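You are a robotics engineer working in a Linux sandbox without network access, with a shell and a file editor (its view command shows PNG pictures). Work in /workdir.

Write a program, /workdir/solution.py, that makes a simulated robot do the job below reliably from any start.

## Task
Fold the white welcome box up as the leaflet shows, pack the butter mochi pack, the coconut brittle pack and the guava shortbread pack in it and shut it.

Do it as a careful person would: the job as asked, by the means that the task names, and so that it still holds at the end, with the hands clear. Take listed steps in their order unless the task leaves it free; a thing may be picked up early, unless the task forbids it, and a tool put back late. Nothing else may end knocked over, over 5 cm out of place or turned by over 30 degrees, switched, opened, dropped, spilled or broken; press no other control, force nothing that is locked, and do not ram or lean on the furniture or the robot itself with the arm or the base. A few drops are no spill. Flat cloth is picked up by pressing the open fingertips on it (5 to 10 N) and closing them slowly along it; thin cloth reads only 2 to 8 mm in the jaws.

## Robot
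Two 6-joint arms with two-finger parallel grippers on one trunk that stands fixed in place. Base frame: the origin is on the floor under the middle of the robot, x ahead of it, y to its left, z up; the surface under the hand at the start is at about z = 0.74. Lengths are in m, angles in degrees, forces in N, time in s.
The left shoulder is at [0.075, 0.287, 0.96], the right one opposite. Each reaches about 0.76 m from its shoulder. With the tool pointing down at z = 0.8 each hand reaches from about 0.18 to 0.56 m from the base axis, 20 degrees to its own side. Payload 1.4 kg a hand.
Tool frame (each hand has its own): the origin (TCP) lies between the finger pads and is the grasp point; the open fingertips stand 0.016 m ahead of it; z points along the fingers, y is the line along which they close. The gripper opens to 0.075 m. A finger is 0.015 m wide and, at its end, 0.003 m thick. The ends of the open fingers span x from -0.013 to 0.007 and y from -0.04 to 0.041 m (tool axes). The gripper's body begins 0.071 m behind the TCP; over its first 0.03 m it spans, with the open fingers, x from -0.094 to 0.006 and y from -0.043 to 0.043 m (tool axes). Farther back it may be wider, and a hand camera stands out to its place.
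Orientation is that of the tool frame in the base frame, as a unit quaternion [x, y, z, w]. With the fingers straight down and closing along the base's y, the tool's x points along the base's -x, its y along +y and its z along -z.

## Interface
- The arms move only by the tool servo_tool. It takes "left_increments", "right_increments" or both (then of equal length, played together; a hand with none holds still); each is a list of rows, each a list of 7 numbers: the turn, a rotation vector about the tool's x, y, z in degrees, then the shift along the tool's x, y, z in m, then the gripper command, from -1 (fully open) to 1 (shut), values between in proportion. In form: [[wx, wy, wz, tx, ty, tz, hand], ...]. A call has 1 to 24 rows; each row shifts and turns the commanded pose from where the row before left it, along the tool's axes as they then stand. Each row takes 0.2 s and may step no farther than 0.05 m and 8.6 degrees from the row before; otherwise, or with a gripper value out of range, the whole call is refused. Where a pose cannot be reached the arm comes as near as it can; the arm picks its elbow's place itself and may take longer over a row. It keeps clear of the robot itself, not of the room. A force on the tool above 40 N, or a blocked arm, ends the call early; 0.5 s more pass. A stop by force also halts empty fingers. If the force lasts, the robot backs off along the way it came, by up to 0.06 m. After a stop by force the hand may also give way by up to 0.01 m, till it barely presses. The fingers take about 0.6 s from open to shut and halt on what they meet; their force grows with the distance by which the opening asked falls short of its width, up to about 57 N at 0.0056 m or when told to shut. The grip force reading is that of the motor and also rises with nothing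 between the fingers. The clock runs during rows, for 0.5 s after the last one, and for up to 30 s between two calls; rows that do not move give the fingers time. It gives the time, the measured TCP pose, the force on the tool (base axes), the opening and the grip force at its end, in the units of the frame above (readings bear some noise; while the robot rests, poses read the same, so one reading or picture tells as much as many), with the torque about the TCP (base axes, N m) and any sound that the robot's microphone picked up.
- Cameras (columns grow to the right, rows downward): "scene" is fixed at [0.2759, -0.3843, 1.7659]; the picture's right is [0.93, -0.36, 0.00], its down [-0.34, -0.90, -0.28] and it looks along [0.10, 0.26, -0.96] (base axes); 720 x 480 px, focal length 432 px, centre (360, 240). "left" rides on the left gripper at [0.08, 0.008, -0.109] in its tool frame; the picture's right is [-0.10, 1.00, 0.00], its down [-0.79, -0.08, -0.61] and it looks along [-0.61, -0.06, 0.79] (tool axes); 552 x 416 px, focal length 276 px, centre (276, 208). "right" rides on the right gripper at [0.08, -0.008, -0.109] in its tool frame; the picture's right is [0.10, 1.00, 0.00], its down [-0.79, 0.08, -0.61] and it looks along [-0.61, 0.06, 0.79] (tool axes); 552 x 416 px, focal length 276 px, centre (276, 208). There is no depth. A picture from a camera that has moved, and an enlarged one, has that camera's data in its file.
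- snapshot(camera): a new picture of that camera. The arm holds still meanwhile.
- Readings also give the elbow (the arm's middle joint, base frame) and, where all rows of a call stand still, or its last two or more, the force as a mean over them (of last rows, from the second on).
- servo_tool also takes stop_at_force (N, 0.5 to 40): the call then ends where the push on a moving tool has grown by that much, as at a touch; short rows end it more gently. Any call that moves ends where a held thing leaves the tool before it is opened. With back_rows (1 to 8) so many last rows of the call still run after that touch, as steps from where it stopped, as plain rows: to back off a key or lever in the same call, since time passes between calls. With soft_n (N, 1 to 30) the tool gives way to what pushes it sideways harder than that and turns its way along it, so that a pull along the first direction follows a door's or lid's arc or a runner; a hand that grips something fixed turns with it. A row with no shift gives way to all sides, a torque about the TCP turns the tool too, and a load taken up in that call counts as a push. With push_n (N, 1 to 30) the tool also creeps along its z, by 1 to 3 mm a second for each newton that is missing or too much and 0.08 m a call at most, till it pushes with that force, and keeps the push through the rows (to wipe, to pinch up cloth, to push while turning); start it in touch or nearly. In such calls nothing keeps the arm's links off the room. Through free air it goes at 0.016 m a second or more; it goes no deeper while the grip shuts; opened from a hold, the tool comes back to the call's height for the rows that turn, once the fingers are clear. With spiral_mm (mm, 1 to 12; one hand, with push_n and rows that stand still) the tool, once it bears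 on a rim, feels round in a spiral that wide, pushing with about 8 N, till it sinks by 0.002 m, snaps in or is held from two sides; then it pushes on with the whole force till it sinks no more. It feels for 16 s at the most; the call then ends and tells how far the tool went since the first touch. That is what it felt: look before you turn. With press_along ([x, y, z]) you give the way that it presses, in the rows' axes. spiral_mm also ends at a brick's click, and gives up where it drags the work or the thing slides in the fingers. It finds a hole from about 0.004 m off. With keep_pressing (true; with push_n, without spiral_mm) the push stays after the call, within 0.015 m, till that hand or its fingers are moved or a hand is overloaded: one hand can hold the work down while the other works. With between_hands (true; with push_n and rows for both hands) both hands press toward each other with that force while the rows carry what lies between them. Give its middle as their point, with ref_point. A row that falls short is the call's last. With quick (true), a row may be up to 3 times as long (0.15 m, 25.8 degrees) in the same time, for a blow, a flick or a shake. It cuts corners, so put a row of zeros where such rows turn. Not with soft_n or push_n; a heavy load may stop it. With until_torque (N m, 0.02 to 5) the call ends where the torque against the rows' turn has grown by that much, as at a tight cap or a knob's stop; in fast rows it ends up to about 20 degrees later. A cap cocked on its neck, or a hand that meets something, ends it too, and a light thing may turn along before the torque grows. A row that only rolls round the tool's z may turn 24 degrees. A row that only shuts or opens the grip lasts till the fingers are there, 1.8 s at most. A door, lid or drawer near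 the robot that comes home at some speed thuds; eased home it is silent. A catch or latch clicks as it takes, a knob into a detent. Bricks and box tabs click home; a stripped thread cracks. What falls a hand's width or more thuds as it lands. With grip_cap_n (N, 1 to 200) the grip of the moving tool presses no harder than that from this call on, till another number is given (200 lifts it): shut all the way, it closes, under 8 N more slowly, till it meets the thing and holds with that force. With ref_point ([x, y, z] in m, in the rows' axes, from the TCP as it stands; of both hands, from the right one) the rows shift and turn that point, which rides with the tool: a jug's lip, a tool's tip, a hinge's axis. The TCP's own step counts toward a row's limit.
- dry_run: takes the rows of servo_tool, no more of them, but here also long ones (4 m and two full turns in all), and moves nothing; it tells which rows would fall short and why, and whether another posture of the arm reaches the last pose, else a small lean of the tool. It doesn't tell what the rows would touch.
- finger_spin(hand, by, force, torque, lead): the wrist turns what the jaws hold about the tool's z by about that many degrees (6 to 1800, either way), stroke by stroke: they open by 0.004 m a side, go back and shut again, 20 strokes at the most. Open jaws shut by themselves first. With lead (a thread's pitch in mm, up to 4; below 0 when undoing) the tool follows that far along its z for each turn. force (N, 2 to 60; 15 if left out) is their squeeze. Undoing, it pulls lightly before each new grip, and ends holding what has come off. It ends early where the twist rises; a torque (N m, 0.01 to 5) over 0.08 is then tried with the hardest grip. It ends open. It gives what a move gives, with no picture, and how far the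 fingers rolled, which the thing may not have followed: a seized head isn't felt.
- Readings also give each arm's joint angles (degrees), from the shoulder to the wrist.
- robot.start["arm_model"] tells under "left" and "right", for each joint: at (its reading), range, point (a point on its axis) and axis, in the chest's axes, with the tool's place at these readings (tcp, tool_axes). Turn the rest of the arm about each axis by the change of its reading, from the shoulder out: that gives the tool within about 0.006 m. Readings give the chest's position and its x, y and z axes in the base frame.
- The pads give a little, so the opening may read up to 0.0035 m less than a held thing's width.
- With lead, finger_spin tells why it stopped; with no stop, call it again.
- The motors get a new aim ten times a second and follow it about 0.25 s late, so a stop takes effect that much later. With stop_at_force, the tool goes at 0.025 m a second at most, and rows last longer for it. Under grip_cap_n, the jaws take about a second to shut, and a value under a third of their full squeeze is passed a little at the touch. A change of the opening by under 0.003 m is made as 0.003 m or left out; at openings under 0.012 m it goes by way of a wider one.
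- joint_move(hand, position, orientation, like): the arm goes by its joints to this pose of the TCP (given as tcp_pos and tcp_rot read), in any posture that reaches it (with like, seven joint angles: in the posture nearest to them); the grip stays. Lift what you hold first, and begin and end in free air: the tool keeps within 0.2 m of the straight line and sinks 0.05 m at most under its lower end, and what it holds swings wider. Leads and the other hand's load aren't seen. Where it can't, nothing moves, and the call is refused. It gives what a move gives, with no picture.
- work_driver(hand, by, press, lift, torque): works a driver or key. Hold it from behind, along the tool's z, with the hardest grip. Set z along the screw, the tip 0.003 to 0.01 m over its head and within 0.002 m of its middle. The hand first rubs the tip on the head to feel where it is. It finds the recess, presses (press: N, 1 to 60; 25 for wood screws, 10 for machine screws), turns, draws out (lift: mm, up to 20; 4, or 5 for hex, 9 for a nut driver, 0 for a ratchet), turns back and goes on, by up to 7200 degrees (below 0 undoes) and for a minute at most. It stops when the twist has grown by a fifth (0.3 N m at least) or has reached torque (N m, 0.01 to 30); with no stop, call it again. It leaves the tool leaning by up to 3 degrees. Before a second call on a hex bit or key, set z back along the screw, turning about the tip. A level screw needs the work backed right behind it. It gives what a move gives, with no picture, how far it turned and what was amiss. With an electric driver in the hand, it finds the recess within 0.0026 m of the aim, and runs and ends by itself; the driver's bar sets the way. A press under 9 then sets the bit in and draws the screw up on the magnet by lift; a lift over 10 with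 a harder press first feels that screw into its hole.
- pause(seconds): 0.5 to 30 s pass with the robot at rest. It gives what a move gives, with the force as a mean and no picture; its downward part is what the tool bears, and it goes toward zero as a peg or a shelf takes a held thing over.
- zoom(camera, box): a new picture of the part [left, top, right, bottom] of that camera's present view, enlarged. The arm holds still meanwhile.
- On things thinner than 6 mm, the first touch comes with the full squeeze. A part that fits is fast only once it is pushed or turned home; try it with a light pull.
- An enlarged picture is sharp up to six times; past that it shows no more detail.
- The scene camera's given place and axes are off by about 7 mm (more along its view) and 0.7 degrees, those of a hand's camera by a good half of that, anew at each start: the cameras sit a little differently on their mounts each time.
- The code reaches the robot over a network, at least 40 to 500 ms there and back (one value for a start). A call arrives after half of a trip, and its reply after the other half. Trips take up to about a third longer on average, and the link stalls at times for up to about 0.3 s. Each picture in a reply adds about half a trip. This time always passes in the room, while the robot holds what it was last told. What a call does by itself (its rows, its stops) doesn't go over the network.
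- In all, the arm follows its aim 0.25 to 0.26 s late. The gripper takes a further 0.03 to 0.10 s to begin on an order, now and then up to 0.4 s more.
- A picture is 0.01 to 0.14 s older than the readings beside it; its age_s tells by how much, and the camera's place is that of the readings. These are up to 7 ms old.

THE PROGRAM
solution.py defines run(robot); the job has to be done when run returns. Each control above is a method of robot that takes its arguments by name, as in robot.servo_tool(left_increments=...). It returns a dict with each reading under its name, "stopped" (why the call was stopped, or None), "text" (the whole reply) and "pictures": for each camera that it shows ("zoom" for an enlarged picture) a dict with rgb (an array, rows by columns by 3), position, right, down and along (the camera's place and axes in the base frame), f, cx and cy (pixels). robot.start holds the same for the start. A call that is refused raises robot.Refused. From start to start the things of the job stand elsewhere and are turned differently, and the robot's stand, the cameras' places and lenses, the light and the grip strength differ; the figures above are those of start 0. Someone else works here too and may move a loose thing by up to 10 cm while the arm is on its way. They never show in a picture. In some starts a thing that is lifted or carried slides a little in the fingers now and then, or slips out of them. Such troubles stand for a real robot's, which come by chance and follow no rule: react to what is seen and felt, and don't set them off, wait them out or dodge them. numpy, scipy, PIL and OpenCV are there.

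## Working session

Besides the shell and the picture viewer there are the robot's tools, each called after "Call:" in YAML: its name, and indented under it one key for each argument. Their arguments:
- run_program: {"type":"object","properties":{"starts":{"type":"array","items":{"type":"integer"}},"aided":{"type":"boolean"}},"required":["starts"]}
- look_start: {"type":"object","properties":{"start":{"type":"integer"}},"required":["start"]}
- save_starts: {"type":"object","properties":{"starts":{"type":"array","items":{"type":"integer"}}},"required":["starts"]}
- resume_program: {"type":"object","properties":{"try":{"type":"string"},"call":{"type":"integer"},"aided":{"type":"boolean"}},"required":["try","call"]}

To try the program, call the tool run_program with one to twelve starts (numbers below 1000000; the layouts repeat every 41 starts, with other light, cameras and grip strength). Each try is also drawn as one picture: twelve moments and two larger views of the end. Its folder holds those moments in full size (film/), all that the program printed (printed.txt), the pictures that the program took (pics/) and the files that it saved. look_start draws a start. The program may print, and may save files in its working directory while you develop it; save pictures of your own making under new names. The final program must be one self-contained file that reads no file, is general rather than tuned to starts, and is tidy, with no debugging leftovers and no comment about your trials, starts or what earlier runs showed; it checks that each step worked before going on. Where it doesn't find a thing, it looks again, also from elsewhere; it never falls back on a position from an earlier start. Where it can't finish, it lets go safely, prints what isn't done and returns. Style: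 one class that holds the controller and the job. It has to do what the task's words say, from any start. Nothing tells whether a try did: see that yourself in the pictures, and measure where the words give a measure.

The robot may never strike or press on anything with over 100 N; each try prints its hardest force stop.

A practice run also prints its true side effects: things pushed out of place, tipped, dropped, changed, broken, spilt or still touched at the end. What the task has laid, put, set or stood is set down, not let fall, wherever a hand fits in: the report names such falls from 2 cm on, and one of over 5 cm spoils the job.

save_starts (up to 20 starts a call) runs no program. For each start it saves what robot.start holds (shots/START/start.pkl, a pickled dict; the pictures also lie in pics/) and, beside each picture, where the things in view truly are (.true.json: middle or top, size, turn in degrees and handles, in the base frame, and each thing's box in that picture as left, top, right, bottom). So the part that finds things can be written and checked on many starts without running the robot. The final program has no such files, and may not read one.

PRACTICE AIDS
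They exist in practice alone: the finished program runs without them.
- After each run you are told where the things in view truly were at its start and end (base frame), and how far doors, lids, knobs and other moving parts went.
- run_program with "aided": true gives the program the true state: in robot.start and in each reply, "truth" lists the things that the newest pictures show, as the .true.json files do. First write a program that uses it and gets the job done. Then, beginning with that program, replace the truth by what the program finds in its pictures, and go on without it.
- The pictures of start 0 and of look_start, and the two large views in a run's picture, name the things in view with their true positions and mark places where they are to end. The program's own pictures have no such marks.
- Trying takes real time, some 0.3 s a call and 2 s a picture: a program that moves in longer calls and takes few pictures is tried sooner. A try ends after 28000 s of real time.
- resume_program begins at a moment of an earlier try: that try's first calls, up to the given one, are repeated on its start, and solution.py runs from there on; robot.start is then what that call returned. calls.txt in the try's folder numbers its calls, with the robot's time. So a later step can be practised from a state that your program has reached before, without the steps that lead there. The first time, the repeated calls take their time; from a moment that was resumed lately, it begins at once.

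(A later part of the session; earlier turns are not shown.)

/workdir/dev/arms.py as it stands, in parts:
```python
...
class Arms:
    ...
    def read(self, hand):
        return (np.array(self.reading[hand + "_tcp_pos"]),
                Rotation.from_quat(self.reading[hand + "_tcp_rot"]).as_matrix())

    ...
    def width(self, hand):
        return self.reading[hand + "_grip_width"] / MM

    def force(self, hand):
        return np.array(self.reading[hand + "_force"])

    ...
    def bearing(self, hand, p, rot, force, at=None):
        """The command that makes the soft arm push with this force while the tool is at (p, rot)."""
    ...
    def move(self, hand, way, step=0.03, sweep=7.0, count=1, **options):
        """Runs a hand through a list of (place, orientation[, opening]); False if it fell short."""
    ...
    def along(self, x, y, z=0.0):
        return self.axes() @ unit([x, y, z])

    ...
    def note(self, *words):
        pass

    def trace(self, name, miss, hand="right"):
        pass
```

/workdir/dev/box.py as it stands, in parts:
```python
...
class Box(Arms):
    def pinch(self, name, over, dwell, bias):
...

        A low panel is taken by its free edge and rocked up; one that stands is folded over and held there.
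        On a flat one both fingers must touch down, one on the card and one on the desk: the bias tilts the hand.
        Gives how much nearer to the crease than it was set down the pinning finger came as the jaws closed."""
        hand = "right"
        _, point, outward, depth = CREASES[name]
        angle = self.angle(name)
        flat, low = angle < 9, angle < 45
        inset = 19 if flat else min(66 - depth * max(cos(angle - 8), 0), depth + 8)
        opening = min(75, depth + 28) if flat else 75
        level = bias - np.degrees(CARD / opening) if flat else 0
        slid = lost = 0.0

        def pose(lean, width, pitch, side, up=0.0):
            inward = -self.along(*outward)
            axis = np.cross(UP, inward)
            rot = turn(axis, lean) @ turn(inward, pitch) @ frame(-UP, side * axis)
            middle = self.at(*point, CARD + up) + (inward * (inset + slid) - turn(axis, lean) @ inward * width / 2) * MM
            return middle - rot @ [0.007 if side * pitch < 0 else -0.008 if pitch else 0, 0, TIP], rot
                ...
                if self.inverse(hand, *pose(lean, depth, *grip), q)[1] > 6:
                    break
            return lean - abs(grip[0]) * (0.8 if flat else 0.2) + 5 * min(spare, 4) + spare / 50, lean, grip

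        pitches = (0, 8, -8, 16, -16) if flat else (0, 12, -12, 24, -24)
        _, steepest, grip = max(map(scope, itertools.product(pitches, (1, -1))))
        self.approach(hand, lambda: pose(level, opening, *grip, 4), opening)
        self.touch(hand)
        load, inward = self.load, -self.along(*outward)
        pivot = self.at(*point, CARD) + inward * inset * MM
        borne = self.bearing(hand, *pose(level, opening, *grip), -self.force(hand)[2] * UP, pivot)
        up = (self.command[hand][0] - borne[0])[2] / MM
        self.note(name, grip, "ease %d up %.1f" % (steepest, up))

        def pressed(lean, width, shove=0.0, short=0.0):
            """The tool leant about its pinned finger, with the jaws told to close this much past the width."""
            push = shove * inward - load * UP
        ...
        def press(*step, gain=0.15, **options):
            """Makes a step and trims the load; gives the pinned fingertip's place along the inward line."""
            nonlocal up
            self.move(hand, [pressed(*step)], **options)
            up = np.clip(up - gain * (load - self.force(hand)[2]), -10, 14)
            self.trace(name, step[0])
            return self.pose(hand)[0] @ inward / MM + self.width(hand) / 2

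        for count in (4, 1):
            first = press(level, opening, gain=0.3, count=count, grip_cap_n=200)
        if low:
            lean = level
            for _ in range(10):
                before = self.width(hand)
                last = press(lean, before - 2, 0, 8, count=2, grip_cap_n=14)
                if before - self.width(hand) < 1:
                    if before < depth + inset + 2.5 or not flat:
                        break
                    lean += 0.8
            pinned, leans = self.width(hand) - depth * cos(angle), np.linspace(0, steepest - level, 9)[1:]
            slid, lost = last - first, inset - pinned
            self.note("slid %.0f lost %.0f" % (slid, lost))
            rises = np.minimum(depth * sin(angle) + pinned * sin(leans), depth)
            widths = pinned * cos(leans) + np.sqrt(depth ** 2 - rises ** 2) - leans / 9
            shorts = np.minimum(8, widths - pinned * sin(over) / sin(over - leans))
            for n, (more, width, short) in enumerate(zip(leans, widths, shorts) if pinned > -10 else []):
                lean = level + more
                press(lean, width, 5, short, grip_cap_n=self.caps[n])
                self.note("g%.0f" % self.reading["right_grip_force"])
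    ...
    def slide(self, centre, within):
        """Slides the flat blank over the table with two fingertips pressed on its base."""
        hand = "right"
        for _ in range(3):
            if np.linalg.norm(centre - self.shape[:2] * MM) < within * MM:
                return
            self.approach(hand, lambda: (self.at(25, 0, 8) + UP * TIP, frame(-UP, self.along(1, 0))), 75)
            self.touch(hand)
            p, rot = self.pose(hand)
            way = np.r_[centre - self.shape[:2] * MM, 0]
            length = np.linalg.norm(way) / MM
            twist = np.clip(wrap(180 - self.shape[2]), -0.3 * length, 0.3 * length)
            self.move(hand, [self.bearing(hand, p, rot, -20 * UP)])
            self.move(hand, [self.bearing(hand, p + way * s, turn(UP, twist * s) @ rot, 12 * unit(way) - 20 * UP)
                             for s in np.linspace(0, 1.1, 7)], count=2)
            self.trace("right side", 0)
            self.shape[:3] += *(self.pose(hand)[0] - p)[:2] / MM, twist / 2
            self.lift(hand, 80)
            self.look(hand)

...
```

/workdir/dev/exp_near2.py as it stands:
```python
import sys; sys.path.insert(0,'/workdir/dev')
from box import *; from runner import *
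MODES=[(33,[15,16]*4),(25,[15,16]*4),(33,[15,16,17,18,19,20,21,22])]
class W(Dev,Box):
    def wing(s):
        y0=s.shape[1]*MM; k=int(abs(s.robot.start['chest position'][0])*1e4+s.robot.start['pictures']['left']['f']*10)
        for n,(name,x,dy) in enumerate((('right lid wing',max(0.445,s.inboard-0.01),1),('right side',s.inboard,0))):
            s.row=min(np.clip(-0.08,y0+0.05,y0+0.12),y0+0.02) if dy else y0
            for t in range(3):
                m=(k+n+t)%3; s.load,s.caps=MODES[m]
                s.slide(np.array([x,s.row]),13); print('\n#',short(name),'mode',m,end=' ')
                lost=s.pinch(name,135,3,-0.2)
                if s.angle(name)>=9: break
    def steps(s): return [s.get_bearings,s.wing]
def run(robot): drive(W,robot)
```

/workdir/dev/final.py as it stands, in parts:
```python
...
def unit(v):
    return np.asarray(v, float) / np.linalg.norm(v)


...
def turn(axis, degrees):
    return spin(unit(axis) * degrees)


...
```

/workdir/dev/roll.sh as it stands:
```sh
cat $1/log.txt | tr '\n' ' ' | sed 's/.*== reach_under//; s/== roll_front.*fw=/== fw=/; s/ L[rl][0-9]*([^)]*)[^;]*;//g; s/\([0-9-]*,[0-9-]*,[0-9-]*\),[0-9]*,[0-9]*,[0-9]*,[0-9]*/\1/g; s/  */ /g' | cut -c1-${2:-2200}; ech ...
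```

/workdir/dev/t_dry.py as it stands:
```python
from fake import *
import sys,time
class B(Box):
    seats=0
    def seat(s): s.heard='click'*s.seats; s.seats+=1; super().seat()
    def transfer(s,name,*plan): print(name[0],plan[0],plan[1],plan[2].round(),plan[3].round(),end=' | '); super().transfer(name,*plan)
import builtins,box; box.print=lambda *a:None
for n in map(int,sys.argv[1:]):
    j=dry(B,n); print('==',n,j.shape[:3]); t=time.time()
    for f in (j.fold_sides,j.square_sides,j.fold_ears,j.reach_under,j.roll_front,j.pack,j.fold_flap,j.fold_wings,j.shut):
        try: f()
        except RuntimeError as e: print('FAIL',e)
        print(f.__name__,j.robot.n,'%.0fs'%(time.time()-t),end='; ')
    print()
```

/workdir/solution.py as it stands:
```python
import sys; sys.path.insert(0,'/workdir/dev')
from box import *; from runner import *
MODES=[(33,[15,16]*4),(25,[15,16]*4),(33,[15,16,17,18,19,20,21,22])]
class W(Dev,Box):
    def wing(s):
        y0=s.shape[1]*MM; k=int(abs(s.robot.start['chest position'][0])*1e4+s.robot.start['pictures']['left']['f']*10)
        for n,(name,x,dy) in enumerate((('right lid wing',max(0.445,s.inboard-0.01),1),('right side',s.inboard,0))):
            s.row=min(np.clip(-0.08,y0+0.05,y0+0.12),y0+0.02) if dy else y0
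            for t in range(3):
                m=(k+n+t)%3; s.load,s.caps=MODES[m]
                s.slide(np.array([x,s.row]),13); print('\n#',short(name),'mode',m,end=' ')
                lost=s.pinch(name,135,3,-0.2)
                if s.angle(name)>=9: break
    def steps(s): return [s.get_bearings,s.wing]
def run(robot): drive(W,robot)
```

```bash
cd /workdir; for s in 36 32 22 25; do echo "== $s"; cat runs/115_start$s/log.txt | tr '\n' ' ' | sed 's/# /\n# /g' | grep '^#' | sed 's/Lr[0-9]*([^)]*);//g; s/T[-0-9,]*;//; s/  */ /g' | cut -c1-480; done
```

```text
== 36
# rlw mode 0 right lid wing (0, 1) ease 35 up 2.5; -2:0/w66/F35 -2:0/w66/F35 -2:0/w57/F31<-2,0,0> -2:1/w54/F35 -2:2/w54/F33 slid -6 lost 4; 1:7/w54/F27 g17; 6:13/w53/F30 g14; 11:20/w53/F29 g12; 16:27/w52/F28 g16; 20:33/w51/F27 g11; 25:39/w50/F27 g11; 30:41/w43/F22 g8; 35:42/w39/F24 g7; 99:42/w39/F23 M rlw=20+0; T2,1,1,0,2,2,3,4,6,6,9; >>118 stopped in row 4 (right hand): the force on the tool passed its limit at 41 N 0:0/w75/F18 T2,2,3,1,2,2,4,5,6,7,10; >>139 stopped in row 6
# rs mode 1 right side (0, 1) ease 38 up 7.1; -2:0/w74/F24 -2:0/w74/F25 -2:0/w66/F24<-2,0,0> -2:1/w62/F24 -2:2/w62/F24 slid -4 lost 4; 2:7/w62/F18 g14; 7:14/w62/F21 g12; 12:21/w61/F21 g9; 17:8/w52/F19<2,0,0> g0; 22:8/w49/F16 g0; 99:8/w49/F17 M rs=8-2; T2,2,2,1,2,1,2,6,7,8,11; >>213 stopped in row 4 (right hand): the force on the tool passed its limit at 41 N 0:8/w74/F17 T2,2,1,2,2,2,3,5,6,8,9; >>234 stopped in row 7 (right hand): the force on the tool passed its limit at 40 N
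# rs mode 2 right side (0, 1) ease 38 up 7.1; -2:8/w74/F32 -2:8/w74/F34 -2:8/w65/F33<-3,0,0> -2:9/w63/F35 -2:9/w63/F36 slid -4 lost 3; 2:15/w63/F26 g14; 7:22/w62/F27 g10; 12:29/w62/F29 g14; 17:34/w56/F26 g12; 22:36/w50/F24<2,0,0> g4; 99:36/w50/F24 M rs=15-3; == wing [290] t467 [0.457, -0.124] -174.0 rlw=20 rs=15 
== 32
# rlw mode 0 right lid wing (0, 1) ease 38 up 3.6; -2:0/w66/F27 -2:0/w66/F28 -2:0/w58/F31<-2,0,0> -2:1/w54/F33 -2:1/w53/F32 slid -5 lost 5; 2:7/w53/F28 g15; 7:14/w53/F30 g12; 12:20/w52/F31 g10; 17:5/w42/F29 g0; 99:5/w42/F29 M rlw=5+1; 
# rlw mode 1 right lid wing (0, 1) ease 38 up 1.5; -2:5/w66/F23 -2:5/w66/F27 -2:5/w57/F25 -2:6/w54/F26<-2,0,0> -2:6/w54/F26 slid -2 lost 4; 2:10/w54/F21 g16; 7:17/w53/F18 g14; 12:24/w52/F24 g11; 17:28/w44/F19 g8; 22:31/w40/F13 g4; 99:31/w40/F14 M rlw=12+2; T2,2,2,1,1,1,4,4,8,9; >>153 stopped in row 14 (right hand): the force on the tool passed its limit at 40 N 0:0/w75/F17<-17,-12,3> 
# rs mode 1 right side (0, -1) ease 38 up 2.1; -2:0/w74/F23 -2:0/w74/F21 -2:0/w66/F28<-3,0,0> -2:1/w63/F25 -2:1/w63/F25 slid -3 lost 3; 2:6/w63/F16 g11; 7:13/w63/F22 g15; 12:20/w62/F21 g12; 17:5/w52/F24 g0; 99:5/w52/F24 M rs=5+1; 
# rs mode 2 right side (0, -1) ease 38 up 2.7; -2:5/w74/F27 -2:5/w74/F28 >>201 stopped in row 2 (right hand): the force on the tool passed its limit at 40 N -2:5/w71/F17<-2,0,0> >>202 stopped in row 2 (right hand): the force on the tool passed its limit at 47 N -2:5/w64/F19 >>203 stopped in row 2 (right hand): the force on the tool passed its limit at 51 N -2:8/w58/F18 >>204 stopped in row 2 (right hand): the force on the tool passed its limit at 45 N -2:8/w56/F20 >>205 stopp
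# rs mode 0 right side (0, -1) ease 38 up 1.5; -2:4/w74/F26 -2:4/w74/F28 -2:4/w66/F35<-2,0,0> -2:6/w60/F32 -2:8/w60/F29 slid -4 lost 6; 2:13/w60/F34 g17; 7:19/w59/F32 g14; 12:26/w59/F32 g10; 17:33/w58/F32 g15; 22:39/w57/F32 g10; 27:40/w47/F25 g7; 32:44/w45/F24<2,0,0> g5; 99:44/w45/F24 M rs=21-3; == wing [251] t388 [0.429, -0.227] 175.0 rlw=12 rs=21 
== 22
# rlw mode 0 right lid wing (0, -1) ease 38 up 5.6; -2:0/w66/F31 -2:0/w66/F28 >>82 stopped in row 2 (right hand): the force on the tool passed its limit at 41 N -2:0/w61/F24<-2,1,0> >>83 stopped in row 2 (right hand): the force on the tool passed its limit at 57 N -2:0/w57/F23 >>84 stopped in row 2 (right hand): the force on the tool passed its limit at 50 N -2:0/w55/F22<2,-2,1> >>85 stopped in row 2 (right hand): the force on the tool passed its limit at 46 N -2:1/w52/F26 >>
# rlw mode 1 right lid wing (0, -1) ease 38 up 9.2; -2:0/w67/F17 -2:0/w67/F26 -2:0/w59/F24<-3,-1,0> -2:2/w58/F24 -2:2/w58/F25 slid -2 lost 0; 2:8/w58/F16 g14; 7:16/w57/F14 g12; 12:23/w55/F19 g11; 17:29/w51/F14 g7; 22:9/w43/F10<3,0,0> g0; 99:9/w43/F12 M rlw=9+1; T1,1,2,2,2,2,3,7,8; >>145 stopped in row 6 (right hand): the force on the tool passed its limit at 40 N 0:0/w75/F16<-4,-3,0> T2,2,2,1,1,4,5,8,9; >>164 stopped in row 9 (right hand): the force on the tool passed its lim
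# rs mode 1 right side (0, -1) ease 38 up 5.7; -2:0/w75/F25 -2:0/w75/F26 -2:0/w65/F24<-4,1,0> -2:1/w65/F27 slid -3 lost 1; 2:7/w65/F20 g13; 7:14/w64/F20 g14; 12:21/w64/F20 g10; 17:28/w59/F20 g10; 22:11/w53/F18 g0; 99:10/w52/F16 M rs=10-0; == wing [197] t343 [0.45, -0.169] 166.0 rlw=9 rs=10 
== 25
# rlw mode 0 right lid wing (0, 1) ease 38 up 4.3; -2:0/w66/F24 -2:0/w66/F31 -2:0/w58/F35<-2,0,0> -2:0/w52/F36 -2:1/w52/F36 slid -5 lost 6; 2:7/w52/F28 g16; 7:14/w52/F29 g13; 12:0/w42/F31 g0; 99:0/w42/F30 M rlw=0+2; 
# rlw mode 1 right lid wing (0, 1) ease 38 up 5.1; -2:0/w66/F18 -2:0/w66/F25 -2:0/w58/F24 -2:1/w51/F25 -2:2/w51/F26 slid -4 lost 7; 2:7/w51/F21 g14; 7:13/w51/F22 g10; 12:0/w41/F21 g0; 99:0/w41/F22 M rlw=0+2; 
# rlw mode 2 right lid wing (0, 1) ease 38 up 3.2; -2:0/w67/F24 -2:0/w67/F35 -2:0/w58/F38<-4,0,0> -2:2/w52/F33 -2:2/w52/F36 slid -6 lost 6; 2:7/w52/F28 g14; 7:14/w52/F30 g11; 12:3/w44/F31 g0; 17:3/w40/F30 g0; 99:3/w40/F31 M rlw=3+5; T2,1,2,2,2,2,3,5,6,10; >>170 stopped in row 7 (right hand): the force on the tool passed its limit at 40 N 0:0/w74/F15<-3,-3,0> T1,1,2,1,1,1,3,4,7,8; 0:0/w74/F27<-5,-12,1> 
# rs mode 1 right side (0, -1) ease 35 up 4.3; -2:0/w74/F27 -2:0/w74/F26 -2:0/w64/F24<-3,0,0> -2:1/w62/F25 -2:1/w62/F24 slid -2 lost 5; 2:6/w62/F20 g12; 6:12/w61/F21 g10; 11:19/w60/F21 g16; 16:24/w60/F22 g12; 20:6/w49/F22 g0; 99:6/w49/F22 M rs=6+2; 
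# rs mode 2 right side (0, -1) ease 35 up 4.1; -2:6/w74/F30 -2:6/w74/F31 -2:6/w64/F30<-4,1,0> -2:7/w62/F34 -2:8/w61/F34 slid -4 lost 5; 2:13/w61/F29 g8; 6:19/w60/F30 g15; 11:25/w60/F31 g11; 16:32/w59/F32 g17; 20:36/w53/F29 g9; 25:38/w47/F27 g4; 99:38/w47/F26 <2,-1,0> M rs=18-2; == wing [257] t442 [0.442, -0.154] 172.0 rlw=3 rs=18 
```

```bash
cd /workdir/dev; python - <<'E'
s=open('box.py').read()
s=s.replace("        inset = 19 if flat else min(66 - depth * max(cos(angle - 8), 0), depth + 8)\n        opening = min(75, depth + 28) if flat else 75\n",
"        inset = min(67 - depth * max(cos(angle - 8 * (not flat)), 0), depth + 8)\n        opening = 75\n")
s=s.replace("        load, inward = self.load, -self.along(*outward)","        load, inward = 25, -self.along(*outward)")
s=s.replace("count=2, grip_cap_n=14)","count=2, grip_cap_n=10)")
old=s[s.index("            pinned, leans = self.width(hand)"):s.index("            slid, lost =")]
new='''            load = self.load
            press(lean, self.width(hand), 0, 8, gain=0.3, count=2)
            last = press(lean, self.width(hand), 3, 8, count=3, grip_cap_n=self.caps[0])
            self.note("g%.0f" % self.reading["right_grip_force"])
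'''+old
s=s.replace(old,new)
old=s[s.index("            self.move(hand, [self.bearing(hand, p, rot, -20 * UP)])"):s.index('            self.trace("right side", 0)\n            self.shape[:3] +=')]
new='''            up = 0.0
            for s in np.linspace(0, 1.05, 3 + int(length / 12)):
                push = min(12, s * length) * unit(way) - 20 * UP
                self.move(hand, [self.bearing(hand, p + way * s + UP * up, turn(UP, twist * s) @ rot, push)], count=2)
                up -= 0.2 * MM * (20 - self.force(hand)[2])
                self.note("%.0f/%.0f" % (np.linalg.norm(self.force(hand)[:2]), self.force(hand)[2]))
'''
s=s.replace(old,new)
open('box.py','w').write(s)
E
sed -i 's/^MODES=.*/MODES=[(32,[22,22,22,22,16,16,16,16]),(25,[17]*8),(32,[19]*8)]/' exp_near2.py; sed -i 's/135,3,-0.2/135,3,-0.4/' exp_near2.py
cp exp_near2.py ../solution.py; python t_dry.py 3 2>&1 | tail -1 | cut -c1-100; cat > show.sh <<'E'
r=$1; shift; for d in /workdir/runs/${r}_start*; do echo "== ${d##*_}"; cat $d/log.txt | tr '\n' ' ' | sed 's/# /\n# /g' | grep '^#' | sed 's/Lr[0-9]*([^)]*);//g; s/T[-0-9,]*;//g; s/  */ /g; s/stopped in row [0-9]* (right hand): the force on the tool passed its limit at/STOP/g; s/\(right\|left\) \(lid wing\|side\)//' | cut -c1-${1:-520}; done
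E
```

```text
fold_sides 277 4s; square_sides 337 5s; fold_ears 416 7s; reach_under 437 7s; roll_front 564 9s; b r
```

Call:
run_program:
  starts: [36,32,22,25]
  aided: true

```text
start 36: the program ran to its end; ended at 344 s after 196 calls; force stops 0; side effects: none; picture: runs/116_start36/film.png
truly, at the start (base frame, m): white welcome box middle [0.381, -0.139, 0.741], turned -161.0 degrees; butter mochi pack middle [0.311, 0.163, 0.751], turned 85.0 degrees; white welcome box inside top [0.382, -0.141, 0.743], turned -161.0 degrees; coconut brittle pack middle [0.525, 0.12, 0.749], turned 156.0 degrees; guava shortbread pack middle [0.307, 0.078, 0.75], turned 114.0 degrees; white welcome box right front ear middle [0.238, -0.064, 0.741], turned to -0.0 degrees (shut 90.0, open 0.0); white welcome box inner wall middle [0.326, 0.022, 0.741], turned to 0.0 degrees (shut 90.0, open 0.0); white welcome box right side middle [0.277, -0.175, 0.741], turned to 0.0 degrees (shut 90.0, open 0.0); white welcome box wall top middle [0.335, -0.004, 0.741], turned to -0.0 degrees (shut 90.0, open 0.0); white welcome box front wall middle [0.344, -0.029, 0.741], turned to -0.0 degrees (shut 90.0, open 0.0); white welcome box left front ear middle [0.447, 0.008, 0.741], turned to -0.0 degrees (shut 90.0, open 0.0); white welcome box right back ear middle [0.314, -0.284, 0.741], turned to 0.0 degrees (shut 90.0, open 0.0); white welcome box back wall middle [0.419, -0.248, 0.741], turned to -0.0 degrees (shut 90.0, open 0.0); white welcome box left side middle [0.486, -0.103, 0.741], turned to 0.0 degrees (shut 90.0, open 0.0); white welcome box left back ear middle [0.523, -0.212, 0.741], turned to 0.0 degrees (shut 90.0, open 0.0); white welcome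 box leaflet middle [0.704, 0.026, 0.873], turned -90.0 degrees
truly, at the end (base frame, m): white welcome box middle [0.44, -0.141, 0.742], turned -177.0 degrees; butter mochi pack middle [0.311, 0.163, 0.751], turned 85.0 degrees; white welcome box inside top [0.44, -0.143, 0.743], turned -177.0 degrees; coconut brittle pack middle [0.545, 0.125, 0.749], turned 172.0 degrees; guava shortbread pack middle [0.307, 0.078, 0.75], turned 114.0 degrees; white welcome box back wall middle [0.446, -0.256, 0.742], turned to -0.0 degrees (shut 90.0, open 0.0); white welcome box left back ear middle [0.557, -0.249, 0.742], turned to 0.1 degrees (shut 90.0, open 0.0); white welcome box left side middle [0.55, -0.134, 0.742], turned to 0.1 degrees (shut 90.0, open 0.0); white welcome box right back ear middle [0.337, -0.262, 0.749], turned to 0.1 degrees (shut 90.0, open 0.0); white welcome box lid middle [0.453, -0.367, 0.741], turned to 0.0 degrees (shut 90.0, open 0.0); white welcome box left lid wing middle [0.554, -0.364, 0.742], turned to 0.0 degrees (shut 90.0, open 0.0); white welcome box right side middle [0.33, -0.147, 0.749], turned to 18.0 degrees (shut 90.0, open 0.0); white welcome box right lid wing middle [0.354, -0.376, 0.748], turned to 19.8 degrees (shut 90.0, open 0.0); white welcome box front wall middle [0.433, -0.025, 0.742], turned to 0.1 degrees (shut 90.0, open 0.0); white welcome box left front ear middle [0.543, -0.017, 0.742], turned to 0.1 degrees (shut 90.0, open 0.0); white welcome box wall top middle [0.431, 0.002, 0.742], turned to 0.1 degrees (shut 90.0, open 0.0)
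truly, parts that move: white welcome box right front ear turns from 90 (shut) to 0 (open) degrees: -0 at the start, -0 to 0.1 on the way, 0.1 at the end; white welcome box inner wall turns from 90 (shut) to 0 (open) degrees: 0 at the start, 0 to 0.1 on the way, 0 at the end; white welcome box right side turns from 90 (shut) to 0 (open) degrees: 0 at the start, 0 to 41.3 on the way, 18 at the end; white welcome box wall top turns from 90 (shut) to 0 (open) degrees: -0 at the start, -0 to 0.1 on the way, 0.1 at the end; white welcome box front wall turns from 90 (shut) to 0 (open) degrees: -0 at the start, -0 to 0.2 on the way, 0.1 at the end; white welcome box left front ear turns from 90 (shut) to 0 (open) degrees: -0 at the start, -0 to 0.1 on the way, 0.1 at the end; white welcome box right back ear turns from 90 (shut) to 0 (open) degrees: 0 at the start, 0 to 0.1 on the way, 0.1 at the end; white welcome box back wall turns from 90 (shut) to 0 (open) degrees: -0 at the start, -0.1 to -0 on the way, -0 at the end
get_bearings@43 wing@196
 [196] t344 [0.44, -0.141] -177.0  rlw=20 rs=18

start 32: the program ran to its end; ended at 308 s after 205 calls; force stops 0; side effects: none; picture: runs/116_start32/film.png
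truly, at the start (base frame, m): white welcome box middle [0.372, -0.23, 0.741], turned 171.0 degrees; butter mochi pack middle [0.335, 0.074, 0.751], turned 158.0 degrees; white welcome box inside top [0.372, -0.232, 0.743], turned 171.0 degrees; coconut brittle pack middle [0.538, 0.105, 0.749], turned -13.0 degrees; guava shortbread pack middle [0.438, 0.084, 0.75], turned -178.0 degrees; white welcome box right side middle [0.263, -0.213, 0.741], turned to 0.0 degrees (shut 90.0, open 0.0); white welcome box right front ear middle [0.281, -0.097, 0.741], turned to -0.0 degrees (shut 90.0, open 0.0); white welcome box front wall middle [0.39, -0.116, 0.741], turned to -0.0 degrees (shut 90.0, open 0.0); white welcome box wall top middle [0.395, -0.089, 0.741], turned to -0.0 degrees (shut 90.0, open 0.0); white welcome box inner wall middle [0.399, -0.062, 0.741], turned to 0.0 degrees (shut 90.0, open 0.0); white welcome box right back ear middle [0.245, -0.327, 0.741], turned to 0.0 degrees (shut 90.0, open 0.0); white welcome box back wall middle [0.354, -0.345, 0.741], turned to -0.0 degrees (shut 90.0, open 0.0); white welcome box left side middle [0.482, -0.248, 0.741], turned to 0.0 degrees (shut 90.0, open 0.0); white welcome box left front ear middle [0.5, -0.131, 0.741], turned to -0.0 degrees (shut 90.0, open 0.0); white welcome box left back ear middle [0.463, -0.361, 0.741], turned to 0.0 degrees (shut 90.0, open 0.0); white welcome box right lid wing middle [0.237, -0.441, 0.741], turned to 0.0 degrees (shut 90.0, open 0.0)
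truly, at the end (base frame, m): white welcome box middle [0.43, -0.223, 0.742], turned 175.0 degrees; butter mochi pack middle [0.335, 0.074, 0.751], turned 158.0 degrees; white welcome box inside top [0.429, -0.224, 0.743], turned 175.0 degrees; coconut brittle pack middle [0.538, 0.105, 0.749], turned -13.0 degrees; guava shortbread pack middle [0.438, 0.084, 0.75], turned -178.0 degrees; white welcome box back wall middle [0.42, -0.338, 0.742], turned to 0.0 degrees (shut 90.0, open 0.0); white welcome box left back ear middle [0.53, -0.347, 0.742], turned to 0.0 degrees (shut 90.0, open 0.0); white welcome box left side middle [0.54, -0.232, 0.742], turned to 0.0 degrees (shut 90.0, open 0.0); white welcome box right back ear middle [0.311, -0.328, 0.749], turned to 0.1 degrees (shut 90.0, open 0.0); white welcome box lid middle [0.41, -0.448, 0.742], turned to -0.0 degrees (shut 90.0, open 0.0); white welcome box right side middle [0.32, -0.213, 0.749], turned to 17.6 degrees (shut 90.0, open 0.0); white welcome box left lid wing middle [0.51, -0.46, 0.742], turned to 0.0 degrees (shut 90.0, open 0.0); white welcome box right lid wing middle [0.31, -0.443, 0.747], turned to 16.3 degrees (shut 90.0, open 0.0); white welcome box front wall middle [0.44, -0.107, 0.742], turned to 0.1 degrees (shut 90.0, open 0.0); white welcome box left front ear middle [0.55, -0.115, 0.742], turned to 0.0 degrees (shut 90.0, open 0.0); white welcome box wall top middle [0.442, -0.08, 0.742], turned to -0.0 degrees (shut 90.0, open 0.0)
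truly, parts that move: white welcome box right side turns from 90 (shut) to 0 (open) degrees: 0 at the start, 0 to 38.6 on the way, 17.6 at the end; white welcome box right front ear turns from 90 (shut) to 0 (open) degrees: -0 at the start, -0 to 0.1 on the way, 0 at the end; white welcome box front wall turns from 90 (shut) to 0 (open) degrees: -0 at the start, -0 to 0.1 on the way, 0.1 at the end; white welcome box wall top turns from 90 (shut) to 0 (open) degrees: -0 at the start, -0 to -0 on the way, -0 at the end; white welcome box inner wall turns from 90 (shut) to 0 (open) degrees: 0 at the start, 0 to 0 on the way, -0 at the end; white welcome box right back ear turns from 90 (shut) to 0 (open) degrees: 0 at the start, 0 to 0.1 on the way, 0.1 at the end; white welcome box back wall turns from 90 (shut) to 0 (open) degrees: -0 at the start, -0.1 to -0 on the way, 0 at the end; white welcome box left side turns from 90 (shut) to 0 (open) degrees: 0 at the start, 0 to 0.1 on the way, 0 at the end
get_bearings@48 wing@205
 [205] t308 [0.43, -0.223] 175.0  rlw=16 rs=18

start 22: the program ran to its end; ended at 321 s after 187 calls; force stops 1, the hardest at 40 N; side effects: none; picture: runs/116_start22/film.png
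truly, at the start (base frame, m): white welcome box middle [0.369, -0.179, 0.741], turned 158.0 degrees; butter mochi pack middle [0.285, 0.102, 0.751], turned 82.0 degrees; white welcome box inside top [0.368, -0.18, 0.743], turned 158.0 degrees; coconut brittle pack middle [0.504, 0.176, 0.749], turned -98.0 degrees; guava shortbread pack middle [0.516, 0.092, 0.75], turned -87.0 degrees; white welcome box right side middle [0.267, -0.136, 0.741], turned to 0.0 degrees (shut 90.0, open 0.0); white welcome box front wall middle [0.413, -0.072, 0.741], turned to -0.0 degrees (shut 90.0, open 0.0); white welcome box left side middle [0.471, -0.221, 0.741], turned to 0.0 degrees (shut 90.0, open 0.0); white welcome box back wall middle [0.325, -0.286, 0.741], turned to -0.0 degrees (shut 90.0, open 0.0); white welcome box wall top middle [0.424, -0.046, 0.741], turned to -0.0 degrees (shut 90.0, open 0.0); white welcome box right front ear middle [0.312, -0.028, 0.741], turned to -0.0 degrees (shut 90.0, open 0.0); white welcome box right back ear middle [0.223, -0.243, 0.741], turned to 0.0 degrees (shut 90.0, open 0.0); white welcome box left front ear middle [0.516, -0.112, 0.741], turned to -0.0 degrees (shut 90.0, open 0.0); white welcome box inner wall middle [0.434, -0.021, 0.741], turned to 0.0 degrees (shut 90.0, open 0.0); white welcome box left back ear middle [0.427, -0.327, 0.741], turned to 0.0 degrees (shut 90.0, open 0.0); white welcome box lid middle [0.283, -0.388, 0.741], turned to 0.0 degrees (shut 90.0, open 0.0)
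truly, at the end (base frame, m): white welcome box middle [0.437, -0.173, 0.742], turned 169.0 degrees; butter mochi pack middle [0.285, 0.102, 0.751], turned 82.0 degrees; white welcome box inside top [0.437, -0.175, 0.743], turned 169.0 degrees; coconut brittle pack middle [0.504, 0.176, 0.749], turned -98.0 degrees; guava shortbread pack middle [0.516, 0.092, 0.75], turned -87.0 degrees; white welcome box back wall middle [0.414, -0.287, 0.742], turned to 0.0 degrees (shut 90.0, open 0.0); white welcome box left back ear middle [0.523, -0.308, 0.742], turned to 0.1 degrees (shut 90.0, open 0.0); white welcome box left side middle [0.546, -0.195, 0.742], turned to 0.2 degrees (shut 90.0, open 0.0); white welcome box right back ear middle [0.306, -0.265, 0.745], turned to 0.0 degrees (shut 90.0, open 0.0); white welcome box lid middle [0.393, -0.395, 0.742], turned to -0.0 degrees (shut 90.0, open 0.0); white welcome box left lid wing middle [0.491, -0.418, 0.742], turned to 0.0 degrees (shut 90.0, open 0.0); white welcome box right side middle [0.329, -0.152, 0.745], turned to 9.0 degrees (shut 90.0, open 0.0); white welcome box right lid wing middle [0.295, -0.379, 0.748], turned to 21.8 degrees (shut 90.0, open 0.0); white welcome box front wall middle [0.46, -0.06, 0.742], turned to 0.1 degrees (shut 90.0, open 0.0); white welcome box left front ear middle [0.568, -0.08, 0.742], turned to 0.2 degrees (shut 90.0, open 0.0); white welcome box wall top middle [0.465, -0.033, 0.742], turned to -0.0 degrees (shut 90.0, open 0.0)
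truly, parts that move: white welcome box right side turns from 90 (shut) to 0 (open) degrees: 0 at the start, 0 to 27.5 on the way, 9 at the end; white welcome box front wall turns from 90 (shut) to 0 (open) degrees: -0 at the start, -0 to 0.1 on the way, 0.1 at the end; white welcome box left side turns from 90 (shut) to 0 (open) degrees: 0 at the start, 0 to 0.2 on the way, 0.2 at the end; white welcome box back wall turns from 90 (shut) to 0 (open) degrees: -0 at the start, -0.1 to -0 on the way, 0 at the end; white welcome box wall top turns from 90 (shut) to 0 (open) degrees: -0 at the start, -0 to -0 on the way, -0 at the end; white welcome box right front ear turns from 90 (shut) to 0 (open) degrees: -0 at the start, -0 to -0 on the way, 0 at the end; white welcome box right back ear turns from 90 (shut) to 0 (open) degrees: 0 at the start, 0 to 0 on the way, 0 at the end; white welcome box left front ear turns from 90 (shut) to 0 (open) degrees: -0 at the start, -0 to 1 on the way, 0.2 at the end
get_bearings@51 wing@187
 [187] t321 [0.437, -0.173] 169.0  rlw=22 rs=9

start 25: the program ran to its end; ended at 336 s after 187 calls; force stops 0; side effects: none; picture: runs/116_start25/film.png
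truly, at the start (base frame, m): white welcome box middle [0.407, -0.158, 0.741], turned 168.0 degrees; butter mochi pack middle [0.466, 0.178, 0.751], turned 77.0 degrees; white welcome box inside top [0.407, -0.16, 0.743], turned 168.0 degrees; coconut brittle pack middle [0.356, 0.09, 0.749], turned -106.0 degrees; guava shortbread pack middle [0.542, 0.084, 0.75], turned -90.0 degrees; white welcome box right side middle [0.299, -0.136, 0.741], turned to 0.0 degrees (shut 90.0, open 0.0); white welcome box right front ear middle [0.323, -0.021, 0.741], turned to -0.0 degrees (shut 90.0, open 0.0); white welcome box front wall middle [0.431, -0.045, 0.741], turned to -0.0 degrees (shut 90.0, open 0.0); white welcome box wall top middle [0.437, -0.018, 0.741], turned to -0.0 degrees (shut 90.0, open 0.0); white welcome box right back ear middle [0.276, -0.249, 0.741], turned to 0.0 degrees (shut 90.0, open 0.0); white welcome box inner wall middle [0.442, 0.008, 0.741], turned to 0.0 degrees (shut 90.0, open 0.0); white welcome box back wall middle [0.384, -0.272, 0.741], turned to -0.0 degrees (shut 90.0, open 0.0); white welcome box left side middle [0.516, -0.181, 0.741], turned to 0.0 degrees (shut 90.0, open 0.0); white welcome box left front ear middle [0.54, -0.066, 0.741], turned to -0.0 degrees (shut 90.0, open 0.0); white welcome box left back ear middle [0.492, -0.294, 0.741], turned to 0.0 degrees (shut 90.0, open 0.0); white welcome box right lid wing middle [0.262, -0.362, 0.741], turned to 0.0 degrees (shut 90.0, open 0.0)
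truly, at the end (base frame, m): white welcome box middle [0.439, -0.155, 0.742], turned 172.0 degrees; butter mochi pack middle [0.466, 0.178, 0.751], turned 77.0 degrees; white welcome box inside top [0.438, -0.157, 0.743], turned 172.0 degrees; coconut brittle pack middle [0.357, 0.093, 0.749], turned -102.0 degrees; guava shortbread pack middle [0.542, 0.084, 0.75], turned -90.0 degrees; white welcome box back wall middle [0.423, -0.27, 0.742], turned to 0.0 degrees (shut 90.0, open 0.0); white welcome box left back ear middle [0.533, -0.284, 0.742], turned to 0.0 degrees (shut 90.0, open 0.0); white welcome box left side middle [0.548, -0.17, 0.742], turned to 0.0 degrees (shut 90.0, open 0.0); white welcome box right back ear middle [0.315, -0.255, 0.749], turned to 0.1 degrees (shut 90.0, open 0.0); white welcome box lid middle [0.409, -0.38, 0.741], turned to -0.0 degrees (shut 90.0, open 0.0); white welcome box left lid wing middle [0.508, -0.396, 0.742], turned to 0.0 degrees (shut 90.0, open 0.0); white welcome box right side middle [0.33, -0.141, 0.749], turned to 18.6 degrees (shut 90.0, open 0.0); white welcome box right lid wing middle [0.309, -0.37, 0.744], turned to 7.6 degrees (shut 90.0, open 0.0); white welcome box front wall middle [0.454, -0.041, 0.742], turned to 0.1 degrees (shut 90.0, open 0.0); white welcome box left front ear middle [0.564, -0.054, 0.742], turned to 0.0 degrees (shut 90.0, open 0.0); white welcome box wall top middle [0.457, -0.014, 0.742], turned to 0.0 degrees (shut 90.0, open 0.0)
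truly, parts that move: white welcome box right side turns from 90 (shut) to 0 (open) degrees: 0 at the start, 0 to 39.9 on the way, 18.6 at the end; white welcome box right front ear turns from 90 (shut) to 0 (open) degrees: -0 at the start, -0 to -0 on the way, 0 at the end; white welcome box front wall turns from 90 (shut) to 0 (open) degrees: -0 at the start, -0 to 0.2 on the way, 0.1 at the end; white welcome box wall top turns from 90 (shut) to 0 (open) degrees: -0 at the start, -0 to -0 on the way, 0 at the end; white welcome box right back ear turns from 90 (shut) to 0 (open) degrees: 0 at the start, 0 to 0.1 on the way, 0.1 at the end; white welcome box inner wall turns from 90 (shut) to 0 (open) degrees: 0 at the start, 0 to 0 on the way, 0 at the end; white welcome box back wall turns from 90 (shut) to 0 (open) degrees: -0 at the start, -0.1 to -0 on the way, 0 at the end; white welcome box left side turns from 90 (shut) to 0 (open) degrees: 0 at the start, 0 to 0 on the way, 0 at the end
get_bearings@43 wing@187
 [187] t336 [0.439, -0.155] 172.0  rlw=8 rs=19
```

```bash
cd /workdir/dev; bash show.sh 116
```

```text
== start22
# rlw mode 0  (0, -1) ease 38 up 6.1; -2:0/w74/F25 -2:0/w74/F26 -2:0/w67/F24 -2:1/w63/F23 -2:2/w63/F25 -2:1/w63/F34 -2:2/w63/F26 g19; slid -5 lost 4; 2:7/w62/F25 g19; 7:16/w62/F27 g18; 12:24/w55/F20 g10; 17:30/w53/F23 g7; 22:38/w51/F20 g8; 27:44/w49/F20 g5; 32:49/w46/F18 g5; >>124 stopped in row 1 (right hand): the held thing left the tool 38:22/w41/F1<2,1,1> g0; 99:22/w41/F2 M rlw=22-2; 3/27; 6/28; 12/28; >>153 STOP 40 N 2/15; 9/34; 0:0/w75/F34<-26,-20,4> 
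# rs mode 1  (0, -1) ease 38 up 5.5; -2:0/w74/F28 -2:0/w74/F27 -2:0/w66/F24<-5,0,0> -2:1/w66/F25 -2:1/w66/F24 -2:1/w66/F22 g14; slid 0 lost 1; 2:8/w66/F23 g15; 7:15/w65/F21 g15; 12:22/w61/F16 g10; 17:28/w56/F17 g9; 22:9/w52/F12<3,-1,0> g0; 99:9/w52/F14 M rs=9+1; == wing [187] t321 [0.437, -0.173] 169.0 rlw=22 rs=9 
== start25
# rlw mode 0  (0, 1) ease 38 up 3.5; -2:0/w74/F19 -2:0/w74/F27 -2:0/w65/F24 -2:1/w59/F26 -2:2/w59/F27 -2:1/w59/F28 -2:2/w59/F33 g22; slid -5 lost 8; 2:8/w59/F29 g21; 7:16/w58/F29 g18; 12:23/w58/F31 g20; 17:8/w45/F27 g0; 99:8/w47/F27 M rlw=8+4; 2/26; 11/26; 12/26; 11/24; 0:0/w74/F24<-9,-14,1> 
# rs mode 1  (0, -1) ease 35 up 5.5; -2:0/w74/F24 -2:0/w74/F25 -2:0/w65/F24<-4,0,0> -2:1/w62/F25 -2:1/w62/F25 -2:1/w62/F24 -2:1/w62/F26 g17; slid -1 lost 5; 2:7/w62/F21 g16; 6:13/w62/F18 g13; 11:19/w61/F23 g11; 16:7/w51/F19 g0; 99:7/w51/F20 M rs=7+1; 
# rs mode 2  (0, -1) ease 35 up 4.1; -2:7/w74/F24 -2:7/w74/F24 -2:7/w64/F27<-2,0,0> -2:7/w62/F26 -2:8/w62/F26 -2:8/w62/F29 -2:8/w62/F28 g17; slid -5 lost 5; 2:12/w62/F29 g16; 6:19/w61/F30 g16; 11:25/w60/F31 g15; 16:32/w59/F31 g17; 20:37/w53/F28 g10; 25:40/w48/F24 g7; 99:40/w48/F25 M rs=19-3; == wing [187] t336 [0.439, -0.155] 172.0 rlw=8 rs=19 
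== start32
# rlw mode 0  (0, -1) ease 38 up 2.4; -2:0/w74/F18 -2:0/w74/F24 -2:0/w65/F25 -2:2/w62/F24<-2,0,-1> -2:2/w62/F23 -2:1/w62/F25 -2:2/w62/F29 g21; slid -7 lost 5; 2:8/w62/F28 g20; 7:15/w61/F30 g22; 12:24/w60/F31 g18; 17:30/w52/F33 g10; 22:36/w52/F30 g11; 27:41/w47/F27 g8; 32:16/w43/F22 g0; 99:16/w43/F23 M rlw=16-0; 1/24; 11/25; 11/24; 12/23; 12/25; 0:0/w75/F25<-17,-13,3> 
# rs mode 1  (0, -1) ease 38 up 2.7; -2:0/w74/F21 -2:0/w74/F25 -2:0/w66/F23<-3,0,0> -2:1/w60/F26 -2:1/w60/F26 -2:1/w60/F26 -2:1/w60/F22 g17; slid -2 lost 7; 2:7/w60/F21 g16; 7:13/w60/F21 g14; 12:20/w54/F19 g10; 17:25/w51/F18 g7; 22:6/w47/F17 g0; 99:6/w47/F17 M rs=6-0; 
# rs mode 2  (0, -1) ease 38 up 3.4; -2:6/w74/F18 -2:6/w74/F26 -2:6/w64/F22 -2:8/w60/F26 -2:9/w60/F27 -2:9/w60/F28 -2:8/w60/F29 g17; slid -5 lost 7; 2:13/w60/F29 g16; 7:20/w59/F30 g15; 12:27/w59/F31 g16; 17:34/w58/F30 g16; 22:38/w51/F25 g8; 27:39/w46/F24<2,-1,0> g1; 99:39/w46/F24 M rs=18-2; == wing [205] t308 [0.43, -0.223] 175.0 rlw=16 rs=18 
== start36
# rlw mode 0  (0, -1) ease 35 up 5.0; -2:0/w74/F21 -2:0/w74/F26 -2:0/w64/F24<-2,-1,-1> -2:2/w62/F25 -2:2/w62/F24 -2:1/w62/F33 -2:2/w62/F27 g18; slid -6 lost 5; 2:7/w62/F26 g18; 6:15/w61/F28 g17; 11:22/w60/F25 g18; 16:30/w58/F27 g16; 20:36/w55/F25 g12; 25:42/w52/F25 g10; 30:42/w45/F21 g5; 99:42/w45/F22 M rlw=20+0; 1/28; 11/27; 13/28; 13/28; 0:0/w75/F28<-16,-15,-3> 
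# rs mode 1  (0, -1) ease 38 up 5.2; -2:0/w74/F28 -2:0/w74/F28 -2:0/w66/F21<-2,-1,0> -2:1/w62/F24 -2:1/w62/F25 -2:1/w62/F24 -2:1/w62/F23 g11; slid -1 lost 5; 2:8/w62/F19 g15; 7:14/w61/F18 g15; 12:21/w60/F19 g12; 17:8/w51/F15 g0; 99:8/w51/F15 M rs=8-2; 
# rs mode 2  (0, -1) ease 38 up 5.0; -2:8/w74/F27 -2:8/w74/F27 -2:8/w66/F24<-2,0,1> -2:9/w63/F25 -2:10/w63/F26 -2:9/w63/F27 -2:9/w63/F27 g17; slid -5 lost 4; 2:14/w62/F28 g15; 7:21/w62/F27 g18; 12:28/w61/F27 g16; 17:35/w60/F29 g15; 22:41/w56/F26 g12; 27:40/w48/F20<4,-1,-1> g3; 99:40/w48/F22 M rs=18-6; == wing [196] t344 [0.44, -0.141] -177.0 rlw=20 rs=18 
```

```bash
cd /workdir; for d in runs/112_start* runs/110_start* runs/109_start*; do [ -f $d/log.txt ] || continue; echo "${d##*/} $(grep -o 'lid flap ([^;]*;\|99:[0-9]*/w[0-9]*/F[0-9]*\|M lf=[-0-9+]*' $d/log.txt | tr '\n' ' ' | grep -o 'lid flap[^M]*M lf=[-0-9+]*' | sed 's/lid flap ([^;]*;//' | tr '\n' ' ') || $(grep '== fold_wings' $d/log.txt | grep -o ' lf=[0-9]*\| [lr]lw=[0-9]*' | tr -d '\n') || $(grep '== shut' $d/log.txt | grep -o ' bw=[0-9]*\| l=[0-9]*\| lf=[0-9]*'| tr -d '\n') n=$(grep -c 'M l=\|M bw=' $d/log.txt)"; done; grep -A1 'lid flap (' runs/112_start73/log.txt | cut -c1-700
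```

```text
112_start32  99:22/w35/F2 M lf=22-2  99:113/w34/F20 M lf=64-0  ||  llw=96 lf=64 rlw=96 ||  bw=87 l=93 lf=87 n=2
112_start35  ||  ||  n=0
112_start36  99:44/w36/F17 M lf=23+7  99:93/w46/F25 M lf=52+4  ||  ||  n=0
112_start39  ||  ||  n=0
112_start64  99:44/w36/F17 M lf=23-5  99:117/w31/F28 M lf=67-1  ||  llw=97 lf=66 rlw=96 ||  bw=88 l=94 lf=86 n=2
112_start69  99:44/w36/F15 M lf=24-4  99:117/w32/F22 M lf=67-1  ||  llw=95 lf=66 rlw=93 ||  bw=87 l=93 lf=86 n=2
112_start72  99:44/w36/F18 M lf=23+1  99:114/w34/F23 M lf=65-1  ||  llw=97 lf=64 rlw=92 ||  bw=87 l=93 lf=86 n=2
112_start73  99:44/w36/F13 M lf=24+12  99:34/w41/F24 M lf=34-2  99:138/w20/F22 M lf=79-9  ||  llw=95 lf=78 rlw=94 ||  bw=87 l=89 lf=90 n=5
112_start76  ||  ||  n=0
112_start77  99:43/w35/F14 M lf=21+9  99:91/w45/F21 M lf=51+3  ||  ||  n=0
112_start79  99:43/w36/F15 M lf=24-6  99:115/w32/F22 M lf=65-1  ||  llw=95 lf=65 rlw=96 ||  bw=87 l=93 lf=86 n=2
112_start80  99:44/w36/F18 M lf=22-0  99:115/w31/F28 M lf=66+0  ||  llw=99 lf=65 rlw=93 ||  bw=87 l=92 lf=87 n=2
110_start20  99:44/w36/F15 M lf=23+11  99:35/w36/F24 M lf=35-1  99:141/w18/F20 M lf=82-24  ||  llw=96 lf=81 rlw=92 ||  bw=88 l=94 lf=85 n=3
110_start21  99:42/w35/F16 M lf=23-5  99:116/w31/F24 M lf=66-2  ||  llw=98 lf=66 rlw=99 ||  bw=88 l=93 lf=86 n=2
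110_start22  99:43/w37/F16 M lf=24+2  99:114/w34/F24 M lf=64-0  ||  llw=91 lf=64 rlw=96 ||  bw=88 l=94 lf=86 n=2
110_start23  99:44/w37/F16 M lf=24-6  99:118/w31/F27 M lf=67-1  ||  llw=95 lf=67 rlw=94 ||  bw=88 l=94 lf=85 n=2
110_start24  99:43/w37/F16 M lf=23-3  99:114/w34/F17 M lf=66+0  ||  llw=97 lf=65 rlw=97 ||  bw=88 l=94 lf=86 n=2
110_start25  99:43/w36/F15 M lf=22+0  99:114/w33/F23 M lf=65+1  ||  llw=97 lf=65 rlw=96 ||  bw=87 l=93 lf=86 n=2
110_start26  99:44/w36/F16 M lf=22-2  99:112/w34/F24 M lf=63-1  ||  llw=96 lf=63 rlw=98 ||  bw=87 l=92 lf=88 n=2
110_start27  99:44/w37/F19 M lf=25+1  99:114/w35/F26 M lf=64+2  ||  llw=99 lf=64 rlw=96 ||  bw=87 l=93 lf=87 n=2
110_start28  99:12/w36/F20 M lf=12-2  99:109/w35/F19 M lf=62-2  ||  llw=100 lf=62 rlw=95 ||  bw=88 l=94 lf=86 n=2
110_start29  99:44/w36/F16 M lf=22-4  99:114/w32/F24 M lf=64-0  ||  llw=94 lf=64 rlw=96 ||  bw=88 l=94 lf=86 n=2
110_start30  99:44/w37/F15 M lf=23+3  99:111/w36/F25 M lf=63+1  ||  llw=89 lf=63 rlw=97 ||  bw=87 l=94 lf=86 n=2
110_start48  99:45/w37/F16 M lf=24-0  99:116/w32/F24 M lf=66-0  ||  llw=97 lf=66 rlw=96 ||  bw=87 l=93 lf=86 n=2
109_start58  ||  ||  n=0
 Lr77(-8,-12,-2);<-25,119,-1> Lr85(-4,-9,-2); M rs=92+0; Lr85(-5,-11,-1);   T3,2,2,1,3,5,7,9;    lid flap (0, 1) ease 4.4 up 6.4; -3:0/w62/F24 -3:0/w62/F24 -3:0/w55/F26 -3:0/w54/F25 99:44/w36/F13<-1,9,0> <0,2,-1> Lr65(-3,-16,-2); Lr72(-4,-14,-1); M lf=24+12;
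 Lr81(-8,-14,-1) lf=24+10;   T2,2,0,1,3,6,8,10;    lid flap (0, 1) ease 4.5 up 5.0; 0:24/w74/F26 0:24/w74/F25 0:24/w67/F22 0:26/w66/F26 99:34/w41/F24 <-7,1,0> Lr76(-4,-12,-1); Lr83(-2,-10,-2); M lf=34-2;
 Lr87(-4,-11,-2);   T2,2,2,2,3,5,6,8;    lid flap (0, 1) ease 4.5 up 3.8; 0:33/w75/F26 0:33/w75/F27 0:33/w66/F24 0:49/w57/F24 0:62/w50/F24 0:74/w42/F24 0:86/w34/F26 0:92/w32/F25 0:92/w32/F25 99:138/w20/F22  Lr83(-3,-10,-1); Lr84(-2,-10,-2); M lf=79-9;
```

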